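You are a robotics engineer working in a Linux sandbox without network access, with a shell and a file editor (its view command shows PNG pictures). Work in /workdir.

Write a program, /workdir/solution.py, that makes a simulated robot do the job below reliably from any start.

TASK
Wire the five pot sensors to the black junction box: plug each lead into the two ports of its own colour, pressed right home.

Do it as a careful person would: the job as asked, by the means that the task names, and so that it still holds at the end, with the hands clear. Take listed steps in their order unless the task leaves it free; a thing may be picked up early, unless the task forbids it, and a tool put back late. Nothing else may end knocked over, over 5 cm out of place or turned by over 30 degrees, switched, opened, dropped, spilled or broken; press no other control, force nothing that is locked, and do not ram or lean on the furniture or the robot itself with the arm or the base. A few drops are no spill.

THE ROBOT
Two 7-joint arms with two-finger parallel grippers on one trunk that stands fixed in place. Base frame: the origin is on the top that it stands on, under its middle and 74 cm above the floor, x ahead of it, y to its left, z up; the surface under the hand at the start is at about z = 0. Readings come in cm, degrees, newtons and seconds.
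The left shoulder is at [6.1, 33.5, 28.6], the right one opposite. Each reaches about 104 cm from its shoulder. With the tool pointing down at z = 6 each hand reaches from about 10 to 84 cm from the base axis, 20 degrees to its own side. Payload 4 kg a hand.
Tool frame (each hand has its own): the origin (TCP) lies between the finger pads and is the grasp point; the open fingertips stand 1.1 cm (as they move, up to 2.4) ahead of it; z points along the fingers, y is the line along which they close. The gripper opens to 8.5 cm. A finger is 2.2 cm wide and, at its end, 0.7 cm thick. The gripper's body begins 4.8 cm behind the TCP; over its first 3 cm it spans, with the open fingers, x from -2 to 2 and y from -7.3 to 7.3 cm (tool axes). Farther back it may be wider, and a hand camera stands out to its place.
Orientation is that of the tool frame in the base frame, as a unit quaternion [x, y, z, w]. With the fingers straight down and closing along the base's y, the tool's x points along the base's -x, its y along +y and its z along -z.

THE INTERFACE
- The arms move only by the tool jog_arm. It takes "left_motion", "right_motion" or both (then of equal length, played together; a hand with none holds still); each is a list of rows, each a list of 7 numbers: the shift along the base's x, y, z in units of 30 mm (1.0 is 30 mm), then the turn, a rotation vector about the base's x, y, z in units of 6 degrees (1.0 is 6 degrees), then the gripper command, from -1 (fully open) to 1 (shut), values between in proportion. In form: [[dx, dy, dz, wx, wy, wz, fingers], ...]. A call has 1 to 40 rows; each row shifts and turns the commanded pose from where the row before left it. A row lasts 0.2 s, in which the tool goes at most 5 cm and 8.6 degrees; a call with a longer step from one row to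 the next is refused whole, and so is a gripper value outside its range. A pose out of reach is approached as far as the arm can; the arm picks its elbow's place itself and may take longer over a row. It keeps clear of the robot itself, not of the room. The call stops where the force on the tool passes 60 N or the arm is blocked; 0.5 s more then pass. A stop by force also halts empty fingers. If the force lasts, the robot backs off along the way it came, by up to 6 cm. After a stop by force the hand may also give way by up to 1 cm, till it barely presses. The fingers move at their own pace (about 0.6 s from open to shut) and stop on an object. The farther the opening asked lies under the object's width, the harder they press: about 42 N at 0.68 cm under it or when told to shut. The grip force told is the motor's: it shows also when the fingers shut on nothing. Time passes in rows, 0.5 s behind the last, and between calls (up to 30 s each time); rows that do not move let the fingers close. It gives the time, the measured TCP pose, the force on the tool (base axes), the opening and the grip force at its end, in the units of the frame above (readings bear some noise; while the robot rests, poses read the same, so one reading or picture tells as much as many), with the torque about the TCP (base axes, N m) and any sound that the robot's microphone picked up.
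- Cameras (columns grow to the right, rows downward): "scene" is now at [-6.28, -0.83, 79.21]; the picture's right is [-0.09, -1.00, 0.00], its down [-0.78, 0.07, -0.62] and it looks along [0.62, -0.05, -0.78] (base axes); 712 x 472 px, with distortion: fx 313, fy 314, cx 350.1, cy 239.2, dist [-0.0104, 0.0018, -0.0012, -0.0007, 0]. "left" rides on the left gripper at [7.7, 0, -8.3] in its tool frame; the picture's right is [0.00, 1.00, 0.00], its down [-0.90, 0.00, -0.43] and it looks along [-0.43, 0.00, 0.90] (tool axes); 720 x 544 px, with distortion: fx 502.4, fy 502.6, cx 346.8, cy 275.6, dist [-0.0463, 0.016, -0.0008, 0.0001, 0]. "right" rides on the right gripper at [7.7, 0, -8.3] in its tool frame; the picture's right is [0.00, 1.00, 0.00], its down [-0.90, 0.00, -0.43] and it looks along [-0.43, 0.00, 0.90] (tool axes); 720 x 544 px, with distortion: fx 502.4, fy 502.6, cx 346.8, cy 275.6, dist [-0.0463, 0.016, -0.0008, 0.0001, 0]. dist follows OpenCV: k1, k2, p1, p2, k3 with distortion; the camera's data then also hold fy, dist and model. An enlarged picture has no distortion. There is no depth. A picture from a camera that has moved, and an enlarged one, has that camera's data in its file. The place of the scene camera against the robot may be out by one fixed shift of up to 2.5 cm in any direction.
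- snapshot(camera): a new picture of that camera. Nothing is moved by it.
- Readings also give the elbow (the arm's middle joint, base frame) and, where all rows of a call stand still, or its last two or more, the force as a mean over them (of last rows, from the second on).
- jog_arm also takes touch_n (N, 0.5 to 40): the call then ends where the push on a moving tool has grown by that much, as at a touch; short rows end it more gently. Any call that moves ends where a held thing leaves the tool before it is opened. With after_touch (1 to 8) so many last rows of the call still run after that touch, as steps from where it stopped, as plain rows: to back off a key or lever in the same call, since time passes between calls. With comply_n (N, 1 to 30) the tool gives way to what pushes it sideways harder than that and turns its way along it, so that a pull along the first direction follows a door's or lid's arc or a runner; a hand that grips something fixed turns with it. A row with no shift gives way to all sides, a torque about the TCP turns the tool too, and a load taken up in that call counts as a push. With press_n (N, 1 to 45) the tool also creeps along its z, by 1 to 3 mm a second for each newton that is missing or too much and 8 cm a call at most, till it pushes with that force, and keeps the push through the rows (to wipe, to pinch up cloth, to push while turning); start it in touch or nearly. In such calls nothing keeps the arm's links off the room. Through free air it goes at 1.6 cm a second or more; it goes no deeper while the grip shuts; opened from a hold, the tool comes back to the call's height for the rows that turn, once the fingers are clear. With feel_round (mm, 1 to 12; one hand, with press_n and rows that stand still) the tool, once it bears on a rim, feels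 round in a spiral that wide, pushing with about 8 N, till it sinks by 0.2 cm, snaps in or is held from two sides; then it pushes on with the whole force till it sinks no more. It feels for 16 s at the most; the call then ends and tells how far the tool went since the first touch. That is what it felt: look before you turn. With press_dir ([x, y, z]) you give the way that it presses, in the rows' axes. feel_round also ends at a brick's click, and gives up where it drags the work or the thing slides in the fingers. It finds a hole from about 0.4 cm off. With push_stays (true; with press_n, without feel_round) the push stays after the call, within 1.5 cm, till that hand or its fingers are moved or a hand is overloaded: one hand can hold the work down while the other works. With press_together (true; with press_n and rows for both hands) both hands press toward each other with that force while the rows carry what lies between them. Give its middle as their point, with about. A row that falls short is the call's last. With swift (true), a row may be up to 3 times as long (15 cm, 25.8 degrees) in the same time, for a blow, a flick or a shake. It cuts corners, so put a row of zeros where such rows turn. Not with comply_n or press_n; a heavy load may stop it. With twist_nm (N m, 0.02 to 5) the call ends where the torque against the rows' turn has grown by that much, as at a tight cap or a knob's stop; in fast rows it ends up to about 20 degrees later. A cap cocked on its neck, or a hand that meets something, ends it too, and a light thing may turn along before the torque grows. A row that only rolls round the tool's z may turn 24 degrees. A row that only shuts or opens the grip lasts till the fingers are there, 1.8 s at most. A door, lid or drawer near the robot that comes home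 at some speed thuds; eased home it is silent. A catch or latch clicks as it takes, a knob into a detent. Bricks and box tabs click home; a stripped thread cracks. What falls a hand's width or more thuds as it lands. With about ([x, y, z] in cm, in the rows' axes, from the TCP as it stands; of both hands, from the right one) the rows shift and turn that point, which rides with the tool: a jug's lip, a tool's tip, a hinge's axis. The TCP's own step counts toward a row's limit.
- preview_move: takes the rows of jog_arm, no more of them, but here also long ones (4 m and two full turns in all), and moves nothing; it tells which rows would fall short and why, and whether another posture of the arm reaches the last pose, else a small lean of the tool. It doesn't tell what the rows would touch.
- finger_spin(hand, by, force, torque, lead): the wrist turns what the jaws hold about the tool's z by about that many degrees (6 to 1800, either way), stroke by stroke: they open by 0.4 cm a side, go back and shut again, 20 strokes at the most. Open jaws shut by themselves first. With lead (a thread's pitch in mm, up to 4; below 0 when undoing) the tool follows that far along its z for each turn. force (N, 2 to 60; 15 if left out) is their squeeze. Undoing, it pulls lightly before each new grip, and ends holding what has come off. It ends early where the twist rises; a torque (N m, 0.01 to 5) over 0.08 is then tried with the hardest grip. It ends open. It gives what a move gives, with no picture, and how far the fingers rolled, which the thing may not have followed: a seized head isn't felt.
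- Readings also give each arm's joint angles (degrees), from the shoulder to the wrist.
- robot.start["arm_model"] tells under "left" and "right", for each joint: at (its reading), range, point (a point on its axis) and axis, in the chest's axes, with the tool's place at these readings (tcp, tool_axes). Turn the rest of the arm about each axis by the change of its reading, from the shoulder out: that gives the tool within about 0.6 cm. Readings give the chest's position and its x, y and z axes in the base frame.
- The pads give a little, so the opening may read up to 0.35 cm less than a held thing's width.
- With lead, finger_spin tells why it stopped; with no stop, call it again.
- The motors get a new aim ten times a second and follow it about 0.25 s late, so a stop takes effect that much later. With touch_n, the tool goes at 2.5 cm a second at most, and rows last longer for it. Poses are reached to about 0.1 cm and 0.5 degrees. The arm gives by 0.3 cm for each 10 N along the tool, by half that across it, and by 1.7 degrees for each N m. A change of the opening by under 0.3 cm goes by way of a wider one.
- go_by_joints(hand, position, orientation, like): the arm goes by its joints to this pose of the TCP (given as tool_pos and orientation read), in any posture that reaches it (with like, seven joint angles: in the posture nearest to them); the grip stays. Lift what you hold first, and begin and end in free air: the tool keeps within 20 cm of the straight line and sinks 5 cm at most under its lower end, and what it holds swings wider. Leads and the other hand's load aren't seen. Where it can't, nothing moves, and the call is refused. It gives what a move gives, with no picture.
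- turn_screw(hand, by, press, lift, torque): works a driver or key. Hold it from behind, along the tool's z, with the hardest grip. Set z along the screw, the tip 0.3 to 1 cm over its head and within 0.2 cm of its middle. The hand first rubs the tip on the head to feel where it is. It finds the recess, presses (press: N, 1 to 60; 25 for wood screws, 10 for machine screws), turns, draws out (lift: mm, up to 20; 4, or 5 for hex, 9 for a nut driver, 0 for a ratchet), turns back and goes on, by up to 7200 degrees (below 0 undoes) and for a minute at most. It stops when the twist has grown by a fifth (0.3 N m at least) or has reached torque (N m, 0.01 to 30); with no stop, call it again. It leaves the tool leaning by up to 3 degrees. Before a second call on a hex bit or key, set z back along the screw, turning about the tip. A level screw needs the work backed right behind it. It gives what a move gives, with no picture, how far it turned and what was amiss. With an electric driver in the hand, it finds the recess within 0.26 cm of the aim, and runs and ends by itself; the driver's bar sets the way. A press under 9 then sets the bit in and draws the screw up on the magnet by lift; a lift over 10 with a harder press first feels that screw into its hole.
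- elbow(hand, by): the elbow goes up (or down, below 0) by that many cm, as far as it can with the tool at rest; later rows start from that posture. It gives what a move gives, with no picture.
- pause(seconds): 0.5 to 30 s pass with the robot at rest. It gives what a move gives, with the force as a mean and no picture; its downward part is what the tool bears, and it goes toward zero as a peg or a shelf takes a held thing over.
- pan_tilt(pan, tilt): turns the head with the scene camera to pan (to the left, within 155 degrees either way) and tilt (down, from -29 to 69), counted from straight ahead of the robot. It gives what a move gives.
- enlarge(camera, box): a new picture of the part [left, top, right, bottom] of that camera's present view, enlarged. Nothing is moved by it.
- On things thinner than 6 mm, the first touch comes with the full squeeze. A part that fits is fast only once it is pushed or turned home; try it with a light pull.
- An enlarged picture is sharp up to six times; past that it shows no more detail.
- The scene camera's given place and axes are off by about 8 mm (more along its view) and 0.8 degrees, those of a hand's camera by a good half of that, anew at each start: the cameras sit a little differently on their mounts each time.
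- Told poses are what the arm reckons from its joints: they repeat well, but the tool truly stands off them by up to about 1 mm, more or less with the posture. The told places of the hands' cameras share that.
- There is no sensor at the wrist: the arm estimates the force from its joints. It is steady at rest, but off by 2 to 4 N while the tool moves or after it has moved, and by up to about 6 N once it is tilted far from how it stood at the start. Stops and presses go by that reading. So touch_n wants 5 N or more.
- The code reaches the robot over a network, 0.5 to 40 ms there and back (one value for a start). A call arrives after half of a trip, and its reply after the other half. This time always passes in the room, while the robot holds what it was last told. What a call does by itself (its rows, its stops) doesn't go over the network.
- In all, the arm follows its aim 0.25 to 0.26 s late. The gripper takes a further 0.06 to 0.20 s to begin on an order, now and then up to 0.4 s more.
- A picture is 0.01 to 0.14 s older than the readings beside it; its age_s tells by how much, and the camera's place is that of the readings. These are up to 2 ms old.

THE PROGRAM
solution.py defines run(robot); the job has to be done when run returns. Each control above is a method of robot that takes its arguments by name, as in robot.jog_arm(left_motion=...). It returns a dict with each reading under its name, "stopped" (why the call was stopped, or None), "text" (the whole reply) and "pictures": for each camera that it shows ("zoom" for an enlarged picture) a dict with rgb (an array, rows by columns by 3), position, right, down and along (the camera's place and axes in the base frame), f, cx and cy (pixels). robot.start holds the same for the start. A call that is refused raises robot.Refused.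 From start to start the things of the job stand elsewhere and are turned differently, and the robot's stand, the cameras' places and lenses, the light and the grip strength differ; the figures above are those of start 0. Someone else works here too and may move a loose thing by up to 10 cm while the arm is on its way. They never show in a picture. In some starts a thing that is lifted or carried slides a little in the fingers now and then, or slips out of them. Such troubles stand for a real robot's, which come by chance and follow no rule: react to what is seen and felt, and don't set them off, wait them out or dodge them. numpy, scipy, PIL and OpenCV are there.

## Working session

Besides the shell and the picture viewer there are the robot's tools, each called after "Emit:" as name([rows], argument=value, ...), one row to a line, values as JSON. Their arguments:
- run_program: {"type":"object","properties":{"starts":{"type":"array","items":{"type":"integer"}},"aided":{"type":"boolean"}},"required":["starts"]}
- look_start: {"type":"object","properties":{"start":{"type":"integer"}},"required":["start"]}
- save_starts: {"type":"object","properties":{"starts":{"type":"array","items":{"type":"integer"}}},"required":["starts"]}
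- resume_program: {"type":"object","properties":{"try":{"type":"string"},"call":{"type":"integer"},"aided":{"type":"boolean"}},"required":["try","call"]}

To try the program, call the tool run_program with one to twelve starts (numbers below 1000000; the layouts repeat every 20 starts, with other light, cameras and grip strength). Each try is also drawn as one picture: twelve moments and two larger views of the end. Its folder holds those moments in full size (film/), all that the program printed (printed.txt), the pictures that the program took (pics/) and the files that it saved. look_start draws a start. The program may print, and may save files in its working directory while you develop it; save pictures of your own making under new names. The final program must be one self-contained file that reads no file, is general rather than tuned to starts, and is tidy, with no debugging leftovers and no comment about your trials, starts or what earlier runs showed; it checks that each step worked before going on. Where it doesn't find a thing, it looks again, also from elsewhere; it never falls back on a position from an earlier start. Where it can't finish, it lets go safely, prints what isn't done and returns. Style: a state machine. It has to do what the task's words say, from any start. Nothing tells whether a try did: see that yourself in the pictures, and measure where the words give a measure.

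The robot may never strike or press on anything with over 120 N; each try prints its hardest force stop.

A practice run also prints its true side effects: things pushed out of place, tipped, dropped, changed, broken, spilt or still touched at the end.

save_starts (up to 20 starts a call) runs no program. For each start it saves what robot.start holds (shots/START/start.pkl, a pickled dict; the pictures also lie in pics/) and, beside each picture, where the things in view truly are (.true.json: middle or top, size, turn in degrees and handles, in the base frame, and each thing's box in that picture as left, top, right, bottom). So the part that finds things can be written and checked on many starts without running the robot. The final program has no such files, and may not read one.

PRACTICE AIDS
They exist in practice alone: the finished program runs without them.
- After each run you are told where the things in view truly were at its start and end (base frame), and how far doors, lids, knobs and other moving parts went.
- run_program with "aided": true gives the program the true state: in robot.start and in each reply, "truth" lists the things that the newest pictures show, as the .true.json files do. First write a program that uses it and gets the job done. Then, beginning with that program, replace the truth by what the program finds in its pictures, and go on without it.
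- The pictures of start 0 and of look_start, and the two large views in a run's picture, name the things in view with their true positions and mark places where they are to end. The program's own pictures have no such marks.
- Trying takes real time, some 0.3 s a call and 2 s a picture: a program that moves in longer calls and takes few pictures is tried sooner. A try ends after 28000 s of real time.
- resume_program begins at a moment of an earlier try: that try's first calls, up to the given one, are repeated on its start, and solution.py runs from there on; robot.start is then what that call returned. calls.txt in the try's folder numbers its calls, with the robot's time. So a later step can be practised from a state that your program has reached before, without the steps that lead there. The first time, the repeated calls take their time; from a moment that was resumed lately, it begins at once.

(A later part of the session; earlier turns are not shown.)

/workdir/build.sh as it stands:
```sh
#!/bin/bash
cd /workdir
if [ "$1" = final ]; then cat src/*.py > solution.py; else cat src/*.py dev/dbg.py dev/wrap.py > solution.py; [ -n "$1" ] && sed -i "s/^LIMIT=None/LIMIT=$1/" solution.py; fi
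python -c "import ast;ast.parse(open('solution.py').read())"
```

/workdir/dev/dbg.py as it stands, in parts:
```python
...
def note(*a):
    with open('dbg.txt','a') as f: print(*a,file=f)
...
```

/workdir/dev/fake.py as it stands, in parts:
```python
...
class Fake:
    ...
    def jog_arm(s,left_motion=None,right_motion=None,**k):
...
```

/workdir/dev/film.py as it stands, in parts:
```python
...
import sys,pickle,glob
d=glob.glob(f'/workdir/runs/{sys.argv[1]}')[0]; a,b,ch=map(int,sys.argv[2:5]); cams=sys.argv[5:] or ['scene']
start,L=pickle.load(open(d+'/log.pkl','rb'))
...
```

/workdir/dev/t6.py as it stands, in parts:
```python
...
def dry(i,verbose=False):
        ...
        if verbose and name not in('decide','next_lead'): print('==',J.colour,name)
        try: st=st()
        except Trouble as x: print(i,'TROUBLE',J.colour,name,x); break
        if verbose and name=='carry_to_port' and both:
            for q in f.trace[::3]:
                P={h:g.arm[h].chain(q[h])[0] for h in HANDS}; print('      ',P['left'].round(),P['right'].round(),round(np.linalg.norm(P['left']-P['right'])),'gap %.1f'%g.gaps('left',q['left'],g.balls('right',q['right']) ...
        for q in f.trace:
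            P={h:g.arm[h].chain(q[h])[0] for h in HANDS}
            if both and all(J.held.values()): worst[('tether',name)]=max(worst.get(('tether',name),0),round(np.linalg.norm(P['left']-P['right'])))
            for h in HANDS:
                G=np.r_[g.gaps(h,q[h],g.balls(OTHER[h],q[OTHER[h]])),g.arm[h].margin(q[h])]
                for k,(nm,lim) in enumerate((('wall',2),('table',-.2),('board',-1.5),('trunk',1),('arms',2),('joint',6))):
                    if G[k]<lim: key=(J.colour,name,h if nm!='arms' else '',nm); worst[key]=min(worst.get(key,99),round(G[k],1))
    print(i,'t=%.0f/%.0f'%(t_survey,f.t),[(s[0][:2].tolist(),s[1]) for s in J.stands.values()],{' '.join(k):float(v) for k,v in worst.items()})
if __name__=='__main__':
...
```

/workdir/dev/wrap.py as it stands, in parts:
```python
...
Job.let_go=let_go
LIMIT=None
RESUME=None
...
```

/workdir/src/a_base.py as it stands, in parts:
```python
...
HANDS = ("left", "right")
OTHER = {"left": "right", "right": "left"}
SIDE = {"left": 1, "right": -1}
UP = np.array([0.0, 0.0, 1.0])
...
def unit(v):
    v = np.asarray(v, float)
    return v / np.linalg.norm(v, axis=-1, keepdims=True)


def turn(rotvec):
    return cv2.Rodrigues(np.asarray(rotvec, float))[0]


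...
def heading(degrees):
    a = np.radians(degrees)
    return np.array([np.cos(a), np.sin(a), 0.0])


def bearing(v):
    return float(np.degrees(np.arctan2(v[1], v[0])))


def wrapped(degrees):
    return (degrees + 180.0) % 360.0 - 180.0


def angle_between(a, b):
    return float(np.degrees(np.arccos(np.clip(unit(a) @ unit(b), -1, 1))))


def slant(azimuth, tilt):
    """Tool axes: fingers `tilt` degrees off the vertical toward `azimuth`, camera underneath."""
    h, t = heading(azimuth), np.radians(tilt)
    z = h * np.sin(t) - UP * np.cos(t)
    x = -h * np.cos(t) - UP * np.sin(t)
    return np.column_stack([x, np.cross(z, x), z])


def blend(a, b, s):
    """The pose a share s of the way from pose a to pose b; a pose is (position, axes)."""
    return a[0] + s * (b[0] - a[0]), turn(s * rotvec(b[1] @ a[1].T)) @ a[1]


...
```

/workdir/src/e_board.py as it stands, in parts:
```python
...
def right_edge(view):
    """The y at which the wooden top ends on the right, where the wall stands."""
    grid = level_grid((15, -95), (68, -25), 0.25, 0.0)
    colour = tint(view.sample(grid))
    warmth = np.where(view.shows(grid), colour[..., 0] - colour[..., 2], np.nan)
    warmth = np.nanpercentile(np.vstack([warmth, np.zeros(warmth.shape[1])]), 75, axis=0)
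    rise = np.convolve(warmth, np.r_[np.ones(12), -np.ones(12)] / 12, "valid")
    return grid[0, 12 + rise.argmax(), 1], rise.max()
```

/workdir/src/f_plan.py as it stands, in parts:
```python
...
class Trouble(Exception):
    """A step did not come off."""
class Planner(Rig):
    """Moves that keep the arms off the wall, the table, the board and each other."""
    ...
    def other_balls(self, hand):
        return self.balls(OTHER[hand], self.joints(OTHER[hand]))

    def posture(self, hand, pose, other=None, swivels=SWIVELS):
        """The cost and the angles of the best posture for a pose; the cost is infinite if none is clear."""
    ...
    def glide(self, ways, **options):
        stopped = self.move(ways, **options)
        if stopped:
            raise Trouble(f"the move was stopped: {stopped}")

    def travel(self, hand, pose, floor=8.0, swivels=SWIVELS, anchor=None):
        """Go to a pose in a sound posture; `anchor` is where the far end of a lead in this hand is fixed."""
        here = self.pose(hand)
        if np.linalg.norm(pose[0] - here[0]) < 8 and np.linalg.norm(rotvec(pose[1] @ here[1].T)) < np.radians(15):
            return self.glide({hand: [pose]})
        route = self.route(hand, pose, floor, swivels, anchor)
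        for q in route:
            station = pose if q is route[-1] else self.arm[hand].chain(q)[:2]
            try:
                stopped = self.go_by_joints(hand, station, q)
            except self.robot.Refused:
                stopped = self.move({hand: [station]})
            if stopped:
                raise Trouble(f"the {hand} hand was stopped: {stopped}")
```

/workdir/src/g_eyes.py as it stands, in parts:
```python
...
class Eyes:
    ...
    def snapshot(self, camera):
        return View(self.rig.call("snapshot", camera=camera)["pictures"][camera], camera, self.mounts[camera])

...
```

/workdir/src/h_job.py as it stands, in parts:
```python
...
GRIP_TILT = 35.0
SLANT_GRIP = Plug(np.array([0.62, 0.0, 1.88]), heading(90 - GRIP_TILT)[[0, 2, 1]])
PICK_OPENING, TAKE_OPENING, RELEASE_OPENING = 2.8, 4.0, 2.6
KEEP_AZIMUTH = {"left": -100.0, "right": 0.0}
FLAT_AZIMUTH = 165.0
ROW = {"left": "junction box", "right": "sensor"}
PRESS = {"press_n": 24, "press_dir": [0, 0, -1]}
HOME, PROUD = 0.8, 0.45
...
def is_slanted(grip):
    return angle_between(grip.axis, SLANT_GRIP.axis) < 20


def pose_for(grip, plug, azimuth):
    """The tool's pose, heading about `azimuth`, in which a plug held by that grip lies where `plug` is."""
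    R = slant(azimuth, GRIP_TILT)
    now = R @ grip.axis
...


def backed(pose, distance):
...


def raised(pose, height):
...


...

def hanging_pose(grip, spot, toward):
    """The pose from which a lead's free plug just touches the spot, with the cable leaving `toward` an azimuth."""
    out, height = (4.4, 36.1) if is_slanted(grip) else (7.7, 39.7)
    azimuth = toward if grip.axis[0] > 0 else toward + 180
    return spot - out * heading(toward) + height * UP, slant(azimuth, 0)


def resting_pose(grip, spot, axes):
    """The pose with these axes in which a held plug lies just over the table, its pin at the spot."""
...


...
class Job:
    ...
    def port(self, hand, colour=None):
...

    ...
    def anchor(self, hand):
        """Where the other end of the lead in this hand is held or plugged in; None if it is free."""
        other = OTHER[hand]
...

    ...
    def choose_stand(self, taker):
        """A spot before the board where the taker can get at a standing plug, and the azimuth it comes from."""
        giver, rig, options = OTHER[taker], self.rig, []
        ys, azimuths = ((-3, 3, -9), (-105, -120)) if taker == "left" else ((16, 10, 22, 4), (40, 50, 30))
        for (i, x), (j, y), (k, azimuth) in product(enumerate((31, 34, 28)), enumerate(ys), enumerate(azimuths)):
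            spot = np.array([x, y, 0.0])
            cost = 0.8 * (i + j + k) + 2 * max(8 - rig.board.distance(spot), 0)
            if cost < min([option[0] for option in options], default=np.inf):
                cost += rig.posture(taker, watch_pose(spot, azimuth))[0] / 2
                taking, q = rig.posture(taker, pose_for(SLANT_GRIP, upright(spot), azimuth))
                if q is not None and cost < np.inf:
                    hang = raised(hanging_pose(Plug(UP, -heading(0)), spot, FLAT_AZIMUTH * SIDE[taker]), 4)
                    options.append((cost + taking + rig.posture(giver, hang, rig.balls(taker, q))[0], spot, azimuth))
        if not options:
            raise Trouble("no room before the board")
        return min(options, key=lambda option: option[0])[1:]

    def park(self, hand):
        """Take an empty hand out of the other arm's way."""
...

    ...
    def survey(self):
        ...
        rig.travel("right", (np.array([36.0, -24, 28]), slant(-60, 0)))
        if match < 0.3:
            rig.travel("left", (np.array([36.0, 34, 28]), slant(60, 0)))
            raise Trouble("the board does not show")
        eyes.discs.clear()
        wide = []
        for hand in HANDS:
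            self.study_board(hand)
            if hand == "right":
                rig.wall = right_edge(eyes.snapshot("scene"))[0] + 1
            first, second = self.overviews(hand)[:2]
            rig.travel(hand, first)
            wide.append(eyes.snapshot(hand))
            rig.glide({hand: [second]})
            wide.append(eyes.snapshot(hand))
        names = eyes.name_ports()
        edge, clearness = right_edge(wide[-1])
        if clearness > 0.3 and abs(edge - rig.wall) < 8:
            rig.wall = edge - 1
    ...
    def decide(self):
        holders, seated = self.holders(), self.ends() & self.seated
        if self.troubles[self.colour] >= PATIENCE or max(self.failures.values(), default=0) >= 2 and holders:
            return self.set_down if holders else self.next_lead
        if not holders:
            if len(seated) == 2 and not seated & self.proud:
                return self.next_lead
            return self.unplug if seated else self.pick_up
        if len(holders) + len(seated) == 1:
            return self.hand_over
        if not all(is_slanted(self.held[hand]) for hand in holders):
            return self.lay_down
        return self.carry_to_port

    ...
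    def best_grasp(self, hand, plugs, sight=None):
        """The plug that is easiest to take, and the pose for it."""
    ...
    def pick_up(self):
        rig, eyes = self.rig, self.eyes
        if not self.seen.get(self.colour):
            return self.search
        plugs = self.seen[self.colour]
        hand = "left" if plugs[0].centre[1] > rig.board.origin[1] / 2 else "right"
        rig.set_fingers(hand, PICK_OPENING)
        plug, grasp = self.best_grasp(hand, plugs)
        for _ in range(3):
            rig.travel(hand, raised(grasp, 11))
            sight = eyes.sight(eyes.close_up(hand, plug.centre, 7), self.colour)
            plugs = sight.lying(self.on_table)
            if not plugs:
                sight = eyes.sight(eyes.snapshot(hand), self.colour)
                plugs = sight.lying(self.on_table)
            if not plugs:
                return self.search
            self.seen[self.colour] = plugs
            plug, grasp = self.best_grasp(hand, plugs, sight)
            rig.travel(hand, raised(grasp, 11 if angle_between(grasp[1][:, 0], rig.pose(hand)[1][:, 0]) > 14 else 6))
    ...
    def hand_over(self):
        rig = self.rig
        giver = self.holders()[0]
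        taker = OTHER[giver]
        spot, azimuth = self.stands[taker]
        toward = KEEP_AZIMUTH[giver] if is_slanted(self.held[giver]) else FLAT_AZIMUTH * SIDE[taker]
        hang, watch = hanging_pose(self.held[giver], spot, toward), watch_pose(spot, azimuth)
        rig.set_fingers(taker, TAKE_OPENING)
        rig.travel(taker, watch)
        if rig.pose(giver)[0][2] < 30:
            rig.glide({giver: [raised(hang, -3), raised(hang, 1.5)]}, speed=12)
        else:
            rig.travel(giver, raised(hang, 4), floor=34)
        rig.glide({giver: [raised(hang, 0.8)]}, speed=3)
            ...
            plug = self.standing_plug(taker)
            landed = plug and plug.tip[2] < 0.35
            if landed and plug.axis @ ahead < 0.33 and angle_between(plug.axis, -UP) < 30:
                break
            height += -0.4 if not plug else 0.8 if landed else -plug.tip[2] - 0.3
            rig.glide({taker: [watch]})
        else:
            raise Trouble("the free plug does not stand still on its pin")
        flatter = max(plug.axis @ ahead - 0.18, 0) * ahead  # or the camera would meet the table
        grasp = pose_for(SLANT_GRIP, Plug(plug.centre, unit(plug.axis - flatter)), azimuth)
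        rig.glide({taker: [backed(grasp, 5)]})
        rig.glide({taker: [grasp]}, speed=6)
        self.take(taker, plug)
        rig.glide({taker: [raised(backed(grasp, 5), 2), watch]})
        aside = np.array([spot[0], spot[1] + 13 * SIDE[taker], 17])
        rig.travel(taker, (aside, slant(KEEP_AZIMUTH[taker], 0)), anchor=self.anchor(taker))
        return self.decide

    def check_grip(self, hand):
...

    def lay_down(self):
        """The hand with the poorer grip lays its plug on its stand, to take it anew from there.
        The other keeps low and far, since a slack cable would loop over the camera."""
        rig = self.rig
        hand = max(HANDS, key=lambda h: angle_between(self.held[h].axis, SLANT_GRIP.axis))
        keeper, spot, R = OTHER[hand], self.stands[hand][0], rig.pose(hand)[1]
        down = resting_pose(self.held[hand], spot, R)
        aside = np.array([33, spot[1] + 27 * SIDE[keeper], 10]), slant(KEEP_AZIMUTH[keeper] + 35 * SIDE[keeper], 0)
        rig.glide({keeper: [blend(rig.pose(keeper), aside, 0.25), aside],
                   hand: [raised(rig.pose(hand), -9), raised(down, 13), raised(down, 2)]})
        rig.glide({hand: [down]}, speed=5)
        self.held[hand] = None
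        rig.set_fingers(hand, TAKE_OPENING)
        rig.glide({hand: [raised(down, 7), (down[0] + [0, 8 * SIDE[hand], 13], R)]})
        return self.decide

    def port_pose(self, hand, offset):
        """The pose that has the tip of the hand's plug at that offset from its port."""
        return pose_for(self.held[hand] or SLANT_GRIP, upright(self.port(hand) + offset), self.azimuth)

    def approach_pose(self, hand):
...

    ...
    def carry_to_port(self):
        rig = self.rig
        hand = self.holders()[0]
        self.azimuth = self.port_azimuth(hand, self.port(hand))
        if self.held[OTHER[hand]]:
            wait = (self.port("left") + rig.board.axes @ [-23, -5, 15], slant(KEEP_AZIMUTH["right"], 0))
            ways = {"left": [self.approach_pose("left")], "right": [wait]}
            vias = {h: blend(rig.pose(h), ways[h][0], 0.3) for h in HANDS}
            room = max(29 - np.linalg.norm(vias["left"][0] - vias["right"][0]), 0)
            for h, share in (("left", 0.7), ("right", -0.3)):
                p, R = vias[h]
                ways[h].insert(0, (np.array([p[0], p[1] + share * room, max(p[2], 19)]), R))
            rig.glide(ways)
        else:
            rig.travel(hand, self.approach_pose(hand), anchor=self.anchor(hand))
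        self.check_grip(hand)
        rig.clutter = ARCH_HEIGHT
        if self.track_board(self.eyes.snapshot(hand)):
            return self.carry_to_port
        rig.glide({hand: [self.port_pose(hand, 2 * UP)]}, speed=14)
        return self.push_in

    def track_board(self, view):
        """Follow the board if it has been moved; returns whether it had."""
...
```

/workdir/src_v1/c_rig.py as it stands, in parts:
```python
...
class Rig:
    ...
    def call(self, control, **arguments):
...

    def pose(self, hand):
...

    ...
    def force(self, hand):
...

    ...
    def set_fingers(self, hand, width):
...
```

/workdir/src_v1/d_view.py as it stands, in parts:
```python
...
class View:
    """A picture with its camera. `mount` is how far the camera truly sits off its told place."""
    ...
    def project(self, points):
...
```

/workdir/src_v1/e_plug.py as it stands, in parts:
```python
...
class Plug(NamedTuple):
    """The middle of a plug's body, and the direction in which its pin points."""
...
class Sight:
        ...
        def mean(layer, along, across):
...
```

```bash
cd /workdir; cp -r src src_v2; python - <<'E'
import re
def sub(f,a,b,n=1):
    s=open(f).read(); assert s.count(a)>=1,(f,a); open(f,'w').write(s.replace(a,b) if n==0 else s.replace(a,b,n))
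f='src/e_board.py'
sub(f,'(68, -25), 0.25','(68, -36), 0.25'); sub(f,']), 75, axis=0)',']), 87, axis=0)')
f='src/f_plan.py'
sub(f,'''            raise Trouble(f"the move was stopped: {stopped}")
''','''            raise Trouble(f"the move was stopped: {stopped}")
        for hand, poses in ways.items():
            if np.linalg.norm(self.pose(hand)[0] - poses[-1][0]) > 1.2:
                raise Trouble(f"the {hand} hand fell short of {np.round(poses[-1][0])}")

    def swing(self, pivot, goal, speed=18.0):
        """Take both hands to their goals, one on an arc round the other, so that a lead between them stays
        stretched: a slack one would hook over a gripper."""
        other, start = OTHER[pivot], {hand: self.pose(hand) for hand in HANDS}
        first, last = (poses[other][0] - poses[pivot][0] for poses in (start, goal))
        ways = {hand: [] for hand in HANDS}
        for s in np.linspace(0, 1, 7)[1:]:
            span = (1 - s) * np.linalg.norm(first) + s * np.linalg.norm(last)
            chord = span * unit((1 - s) * unit(first) + s * unit(last))
            ways[pivot].append(blend(start[pivot], goal[pivot], s))
            ways[other].append((ways[pivot][-1][0] + chord, blend(start[other], goal[other], s)[1]))
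        self.glide(ways, speed=speed)

    def facing(self, hand, position, azimuth):
        """The pose with the fingers straight down and as near that heading as the last joint allows."""
        limit = bearing(position - self.arm[hand].points[1]) - 28
        return position, slant(min(wrapped(azimuth), limit), 0)
''')
f='src/h_job.py'
sub(f,'''KEEP_AZIMUTH = {"left": -100.0, "right": 0.0}
FLAT_AZIMUTH = 165.0
''','''KEEP_AZIMUTH = {"left": -100.0, "right": 0.0}
HANG_AZIMUTH = {"left": -140.0, "right": 20.0}
SPAN = 31.0
''')
sub(f,'''def hanging_pose(grip, spot, toward):
    """The pose from which a lead's free plug just touches the spot, with the cable leaving `toward` an azimuth."""
    out, height = (4.4, 36.1) if is_slanted(grip) else (7.7, 39.7)
    azimuth = toward if grip.axis[0] > 0 else toward + 180
    return spot - out * heading(toward) + height * UP, slant(azimuth, 0)
''','''def cable_toward(grip, azimuth):
    """Tool axes with the fingers straight down in which the held plug's cable leaves toward that azimuth."""
    return slant(azimuth if grip.axis[0] > 0 else azimuth + 180, 0)


def hanging_pose(grip, spot, toward):
    """The pose from which a lead's free plug just touches the spot, with the cable leaving `toward` an azimuth."""
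    out, height = (4.4, 36.1) if is_slanted(grip) else (7.7, 39.7)
    return spot - out * heading(toward) + height * UP, cable_toward(grip, toward)


def standing_grasp(plug, azimuth):
    """The pose in which the fingers take a standing plug. They follow its lean only so far:
    they square it up as they shut, and the camera must stay off the table."""
    forward, sideways = (np.degrees(np.arcsin(plug.axis @ heading(azimuth + a))) for a in (0, 90))
    R = turn(heading(azimuth) * np.radians(np.clip(sideways, -10, 10))) @ slant(azimuth, GRIP_TILT + np.clip(forward, -12, 10))
    return plug.centre - R @ SLANT_GRIP.centre, R
''')
sub(f,"((-3, 3, -9), (-105, -120))","((-6, -1, -11), (-105, -120))")
sub(f,"spot, FLAT_AZIMUTH * SIDE[taker]), 4)","spot, azimuth + 180), 4)")
sub(f,'''            if hand == "right":
                rig.wall = right_edge(eyes.snapshot("scene"))[0] + 1
''','')
sub(f,'''        plug, grasp = self.best_grasp(hand, plugs)
        for _ in range(3):
''','''        plug, grasp = self.best_grasp(hand, plugs)
        if rig.posture(hand, raised(grasp, 6), rig.other_balls(hand))[0] > rig.posture(hand, raised(grasp, 6))[0]:
            self.park(OTHER[hand])
        for _ in range(3):
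''')
sub(f,"toward = KEEP_AZIMUTH[giver] if is_slanted(self.held[giver]) else FLAT_AZIMUTH * SIDE[taker]","toward = HANG_AZIMUTH[giver] if is_slanted(self.held[giver]) else azimuth + 180")
sub(f,'''        flatter = max(plug.axis @ ahead - 0.18, 0) * ahead  # or the camera would meet the table
        grasp = pose_for(SLANT_GRIP, Plug(plug.centre, unit(plug.axis - flatter)), azimuth)
''','''        grasp = standing_grasp(plug, azimuth)
''')
sub(f,'''        rig.glide({taker: [raised(backed(grasp, 5), 2), watch]})
        aside = np.array([spot[0], spot[1] + 13 * SIDE[taker], 17])
        rig.travel(taker, (aside, slant(KEEP_AZIMUTH[taker], 0)), anchor=self.anchor(taker))
        return self.decide
''','''        clear = spot - 7 * ahead + 16 * UP
        if is_slanted(self.held[giver]):
            away = rig.facing(giver, clear + SPAN * unit(ahead + 0.6 * UP), toward)
        else:
            away = clear + (SPAN + 2) * unit(ahead + 0.6 * UP), hang[1]
        rig.swing(taker, {taker: (clear, slant(azimuth - 10, 15)), giver: away})
        return self.decide
''')
a=open(f).read(); i=a.index('    def lay_down(self):'); j=a.index('    def port_pose(')
a=a[:i]+'''    def lay_down(self):
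        """The hand with the poorer grip lays its plug between the stands, to take it anew from its own."""
        rig = self.rig
        hand = max(HANDS, key=lambda h: angle_between(self.held[h].axis, SLANT_GRIP.axis))
        keeper, spot = OTHER[hand], np.mean([spot for spot, _ in self.stands.values()], axis=0)
        toward = 85 * SIDE[keeper]
        down = resting_pose(self.held[hand], spot, cable_toward(self.held[hand], toward))
        aside = rig.facing(keeper, spot + SPAN * heading(toward) + 14 * UP, toward + 180)
        rig.swing(keeper, {hand: raised(down, 10), keeper: raised(aside, 3)})
        rig.glide({hand: [down], keeper: [aside]}, speed=8)
        self.held[hand] = None
        rig.set_fingers(hand, TAKE_OPENING)
        rig.glide({hand: [raised(down, 7), (down[0] + [0, 4 * SIDE[hand], 14], down[1])]})
        return self.decide

'''+a[j:]
i=a.index('            wait = (self.port("left")'); j=a.index('        else:\n            rig.travel(hand, self.approach_pose(hand), anchor')
a=a[:i]+'''            wait = rig.facing("right", self.port("left") + rig.board.axes @ [-24, -6, 15], rig.board.yaw + 15)
            rig.swing("left", {"left": self.approach_pose("left"), "right": wait})
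'''+a[j:]
open(f,'w').write(a)
f='dev/t6.py'
sub(f,"""            if both and all(J.held.values()): worst""","""            if both and all(J.held.values()): worst[('near',name)]=min(worst.get(('near',name),99),round(np.linalg.norm(P['left']-P['right'])))
            if both and all(J.held.values()): worst""")
sub(f,"{' '.join(k):float(v) for k,v in worst.items()})","' '.join(':'.join(k)+'=%g'%v for k,v in worst.items()))")
E
cd dev; time python t6.py | sort -n | sed 's/carry_to_port/carry/g; s/\.0//g; s/, /,/g' | cut -c1-330
```

```text
0 t=55/575 [([31,-6],-105),([31,16],40)] near:carry=26 tether:carry=31 near:push_in=26 tether:push_in=28
1 t=59/573 [([31,-6],-105),([31,16],40)] near:carry=26 tether:carry=31 near:push_in=26 tether:push_in=28
2 t=63/586 [([31,-6],-105),([31,16],40)] near:carry=26 tether:carry=31 near:push_in=26 tether:push_in=28
3 t=55/572 [([31,-6],-105),([31,16],40)] near:carry=26 tether:carry=31 near:push_in=26 tether:push_in=28
4 t=57/579 [([31,-6],-105),([31,16],40)] near:carry=26 tether:carry=31 near:push_in=26 tether:push_in=28
5 t=60/580 [([31,-6],-105),([31,16],40)] near:carry=26 tether:carry=31 near:push_in=26 tether:push_in=28
6 t=53/575 [([31,-6],-105),([31,16],40)] near:carry=26 tether:carry=31 near:push_in=26 tether:push_in=28
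7 t=57/576 [([31,-6],-105),([31,16],40)] near:carry=26 tether:carry=31 near:push_in=26 tether:push_in=28
8 t=62/581 [([31,-6],-105),([31,10],40)] near:carry=26 tether:carry=31 near:push_in=26 tether:push_in=28
9 t=57/573 [([28,-6],-120),([31,16],40)] near:carry=26 tether:carry=31 near:push_in=26 tether:push_in=28 red:hand_over:right:joint=-1.4 red:carry:right:joint=-0.5 white:hand_over:right:joint=-1.4 white:carry:right:joint=-0.6 blue:push_in::arms=1.7
10 t=58/580 [([31,-6],-105),([31,16],40)] near:carry=26 tether:carry=31 near:push_in=26 tether:push_in=28
11 t=56/571 [([28,-6],-120),([31,16],40)] green:pick_up:right:joint=5.6 green:hand_over:right:joint=5.6 near:carry=25 tether:carry=31 near:push_in=26 tether:push_in=28 red:hand_over:right:joint=-2.2 red:carry:right:joint=-1.2 white:hand_over:right:joint=-2.2 white:carry:right:joint=-1.2 blue:carry::arms=1.9 blue:push_in::arms=1 
12 t=56/573 [([31,-6],-105),([31,16],40)] near:carry=26 tether:carry=31 near:push_in=26 tether:push_in=28
13 t=63/580 [([31,-6],-105),([31,16],40)] near:carry=26 tether:carry=31 near:push_in=26 tether:push_in=28
14 t=63/592 [([31,-6],-105),([31,16],40)] near:carry=26 tether:carry=31 near:push_in=26 tether:push_in=28
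15 t=55/574 [([31,-6],-105),([31,16],40)] near:carry=26 tether:carry=31 near:push_in=26 tether:push_in=28
16 t=63/588 [([31,-6],-105),([31,16],40)] near:carry=26 tether:carry=31 near:push_in=26 tether:push_in=28 blue:pick_up:right:wall=1.5
17 t=66/590 [([31,-6],-105),([31,16],40)] near:carry=26 tether:carry=31 near:push_in=26 tether:push_in=28
18 t=63/590 [([31,-6],-105),([31,16],40)] near:carry=26 tether:carry=31 near:push_in=26 tether:push_in=28
19 t=63/589 [([31,-6],-105),([31,16],40)] near:carry=26 tether:carry=31 near:push_in=26 tether:push_in=28
real	0m38.114s
user	1m14.735s
sys	0m0.089s
```

```bash
cd /workdir; cat > dev/ed.py <<'E'
def sub(f,a,b,n=1):
    f='/workdir/'+f; s=open(f).read(); assert s.count(a)>=1,(f,a); open(f,'w').write(s.replace(a,b) if n==0 else s.replace(a,b,n))
def between(f,a,b,new):
    f='/workdir/'+f; s=open(f).read(); i=s.index(a); j=s.index(b,i); open(f,'w').write(s[:i]+new+s[j:])
H='src/h_job.py'
E
cd dev; python - <<'E'
from ed import *
between(H,'''        clear = spot - 7 * ahead''','''        rig.swing(taker,''','''        clear, apart = spot - 7 * ahead + 16 * UP, unit(heading(max(azimuth, -85)) + 0.6 * UP)
        if is_slanted(self.held[giver]):
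            away = rig.facing(giver, clear + SPAN * apart, toward)
        else:
            away = clear + (SPAN + 2) * apart, hang[1]
''')
sub(H,'''self.port("left") + rig.board.axes @ [-24, -6, 15], rig.board.yaw + 15)''','''self.port("left") + [-24, -9, 15], 15)''')
E
python t6.py | sort -n | sed 's/carry_to_port/carry/g; s/\.0//g; s/, /,/g; s/\[(\[31,-6\],-105),(\[31,16\],40)\]//; s/tether:[a-z_]*=\(2.\|3[01]\)//g; s/near:[a-z_]*=\(2[6-9]\|3.\)//g' | grep ":" | cut -c1-330; python t6.py 11 | sed -n '/== green hand_over/,/== green push_in/p' | grep -v "gap" | sed 's/\. / /g; s/  */ /g' | cut -c1-110
```

```text
1 t=59/579   tether:carry=32  
2 t=63/587      blue:push_in::arms=1.5
3 t=55/576   tether:carry=32  
9 t=57/578 [([28,-6],-120),([31,16],40)]  tether:carry=32  
11 t=56/578 [([28,-6],-120),([31,16],40)] green:pick_up:right:joint=5.6 green:hand_over:right:joint=5.6  tether:carry=32  
13 t=63/584   tether:carry=32  
16 t=63/591      blue:pick_up:right:wall=1.5
19 t=63/590      blue:push_in::arms=1.3 blue:let_go::arms=1.9
== green hand_over
 jog left [37 38 34.] [ -7 -10 4 111 -2 64 11.] elbow [-1 33 70.]
 joints left [32 2 13.] [ 28 29 1 116 -44 47 -53.] 64 deg elbow [24 24 65.]
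 joints right [ 24 -13 44.] [44 -5 -4 88 -0 98 13.] 66 deg elbow [ 4 -36 70.]
 jog right [ 24 -13 40.] [44 -6 -4 94 -0 92 13.] elbow [ 3 -36 70.]
 jog right [ 24 -13 39.] [44 -6 -4 97 -0 89 13.] elbow [ 3 -36 70.]
 jog left [36 -5 11.] [ 29 38 -2 106 -49 48 -52.] elbow [29 21 62.]
 jog left [30 -3 8.] [ 28 37 -6 118 -57 38 -43.] elbow [29 22 62.]
 jog left [28 -6 4.] [ 29 44 -11 118 -64 31 -36.] elbow [32 19 59.]
 jog left [28 -6 4.] [ 29 44 -11 118 -64 31 -36.] elbow [32 19 59.]
 jog left [32 0 16.] [ 49 24 11 108 -25 51 -72.] elbow [18 20 67.]
 jog right [ 34 -28 33.] [ 30 -4 19 106 1 78 49.] elbow [ 4 -35 71.]
== green lay_down
 jog left [32 36 17.] [ 27 6 37 131 -5 45 -72.] elbow [11 31 70.]
 jog right [30 7 13.] [59 32 -1 97 0 51 25.] elbow [ 18 -14 64.]
 jog left [32 36 14.] [ 24 11 36 134 -10 38 -66.] elbow [14 30 70.]
 jog right [30 7 3.] [ 59 42 -1 102 1 36 25.] elbow [21 -9 60.]
 jog right [30 7 3.] [ 59 42 -1 102 1 36 25.] elbow [21 -9 60.]
 jog right [30 3 17.] [ 56 25 -1 101 0 54 28.] elbow [ 16 -19 67.]
== green hand_over
 joints right [24 10 13.] [ 57 28 -30 123 81 33 68.] 80 deg elbow [ 17 -17 66.]
 jog left [34 19 38.] [ 47 -0 21 94 0 86 -66.] elbow [ 7 33 71.]
 jog left [34 19 37.] [ 47 -0 21 95 0 85 -66.] elbow [ 7 33 71.]
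 jog left [34 19 35.] [ 47 0 21 98 -0 82 -66.] elbow [ 7 33 71.]
 jog right [31 8 11.] [ 51 32 -24 129 111 30 46.] elbow [ 20 -16 65.]
 jog right [28 14 8.] [ 59 39 -24 121 105 35 47.] elbow [ 20 -11 62.]
 jog right [31 16 4.] [ 57 46 -23 118 113 36 43.] elbow [23 -8 58.]
 jog right [31 16 4.] [ 57 46 -23 118 113 36 43.] elbow [23 -8 58.]
 jog left [46 29 32.] [ 31 14 32 90 -7 78 -38.] elbow [15 28 69.]
 jog right [26 12 16.] [ 46 32 -39 103 43 48 103.] elbow [ 22 -18 65.]
== green carry_to_port
 jog left [54 -4 23.] [ 34 39 24 77 -54 71 -77.] elbow [29 18 61.]
 jog right [ 29 -23 19.] [-15 4 -40 128 4 48 148.] elbow [ 9 -34 71.]
 jog left [ 53 -13 10.] [ 40 52 19 78 -62 56 -73.] elbow [32 12 54.]
== green push_in
```

```bash
cd /workdir/dev; python - <<'E'
from ed import *
sub(H,'[-24, -9, 15]','[-22, -12, 14]')
sub('dev/wrap.py','LIMIT=None','''def _peek(rig):
    sc=View(rig.robot.start['pictures']['scene'],'scene',np.zeros(6))
    px=sc.project(np.array([rig.pose(h)[0]+[0,0,z] for h in HANDS for z in (-4,16)]))
    mid=(px.max(0)+px.min(0))/2; half=min(max(((px.max(0)-px.min(0))/2+25)/sc.size),0.49)*sc.size
    mid=np.clip(mid,half+1,sc.size-half-1)
    rig.call('enlarge',camera='scene',box=[int(v) for v in (*(mid-half),*(mid+half))])
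_sw=Planner.swing
def swing(self,*a,**k):
    _sw(self,*a,**k); line=unit(self.pose('right')[0]-self.pose('left')[0])
    t=(self.force('left')@line-self.force('right')@line)/2
    if t>3: note(f"** TENSION {t:.1f}")
    if PEEK: _peek(self)
Planner.swing=swing
PEEK=True
LIMIT=None''')
E
cat > /workdir/dev/s.sh <<'E'
#!/bin/bash
# s.sh RUNPREFIX : troubles only, per start
for d in /workdir/runs/$1*; do echo "${d##*/} $(grep -o ' t=[0-9.]*' $d/dbg.txt | tail -1) rocks=$(grep -c '^-- rock' $d/dbg.txt) sweeps=$(grep -c '^-- sweep' $d/dbg.txt) looks=$(grep -c '^-- standing' $d/dbg.txt) ho=$(grep -c '^== .* hand_over' $d/dbg.txt) | $(tail -1 $d/printed.txt | cut -c1-120)"
awk '/^#/{n=$1} /^== /{c=$2; s=$3; if(s~/search|unplug|set_down/) print "  ",n,c,s} /^\*\*|track_board.*True/{print "  ",n,c,$0} /leant|thud|heard: pop|out of reach/{sub(/jog_arm.*!!/,"");sub(/go_by.*!!/,"");print "  ",$0}' $d/dbg.txt | sed 's/raised Trouble//; s/the move was stopped: //; s/; the commanded.*//; s/TRUTH.*//' | cut -c1-${W:-130} | head -${N:-8}; done
E
chmod +x /workdir/dev/s.sh; cd ..; ./build.sh
```

```text
(no output)
```

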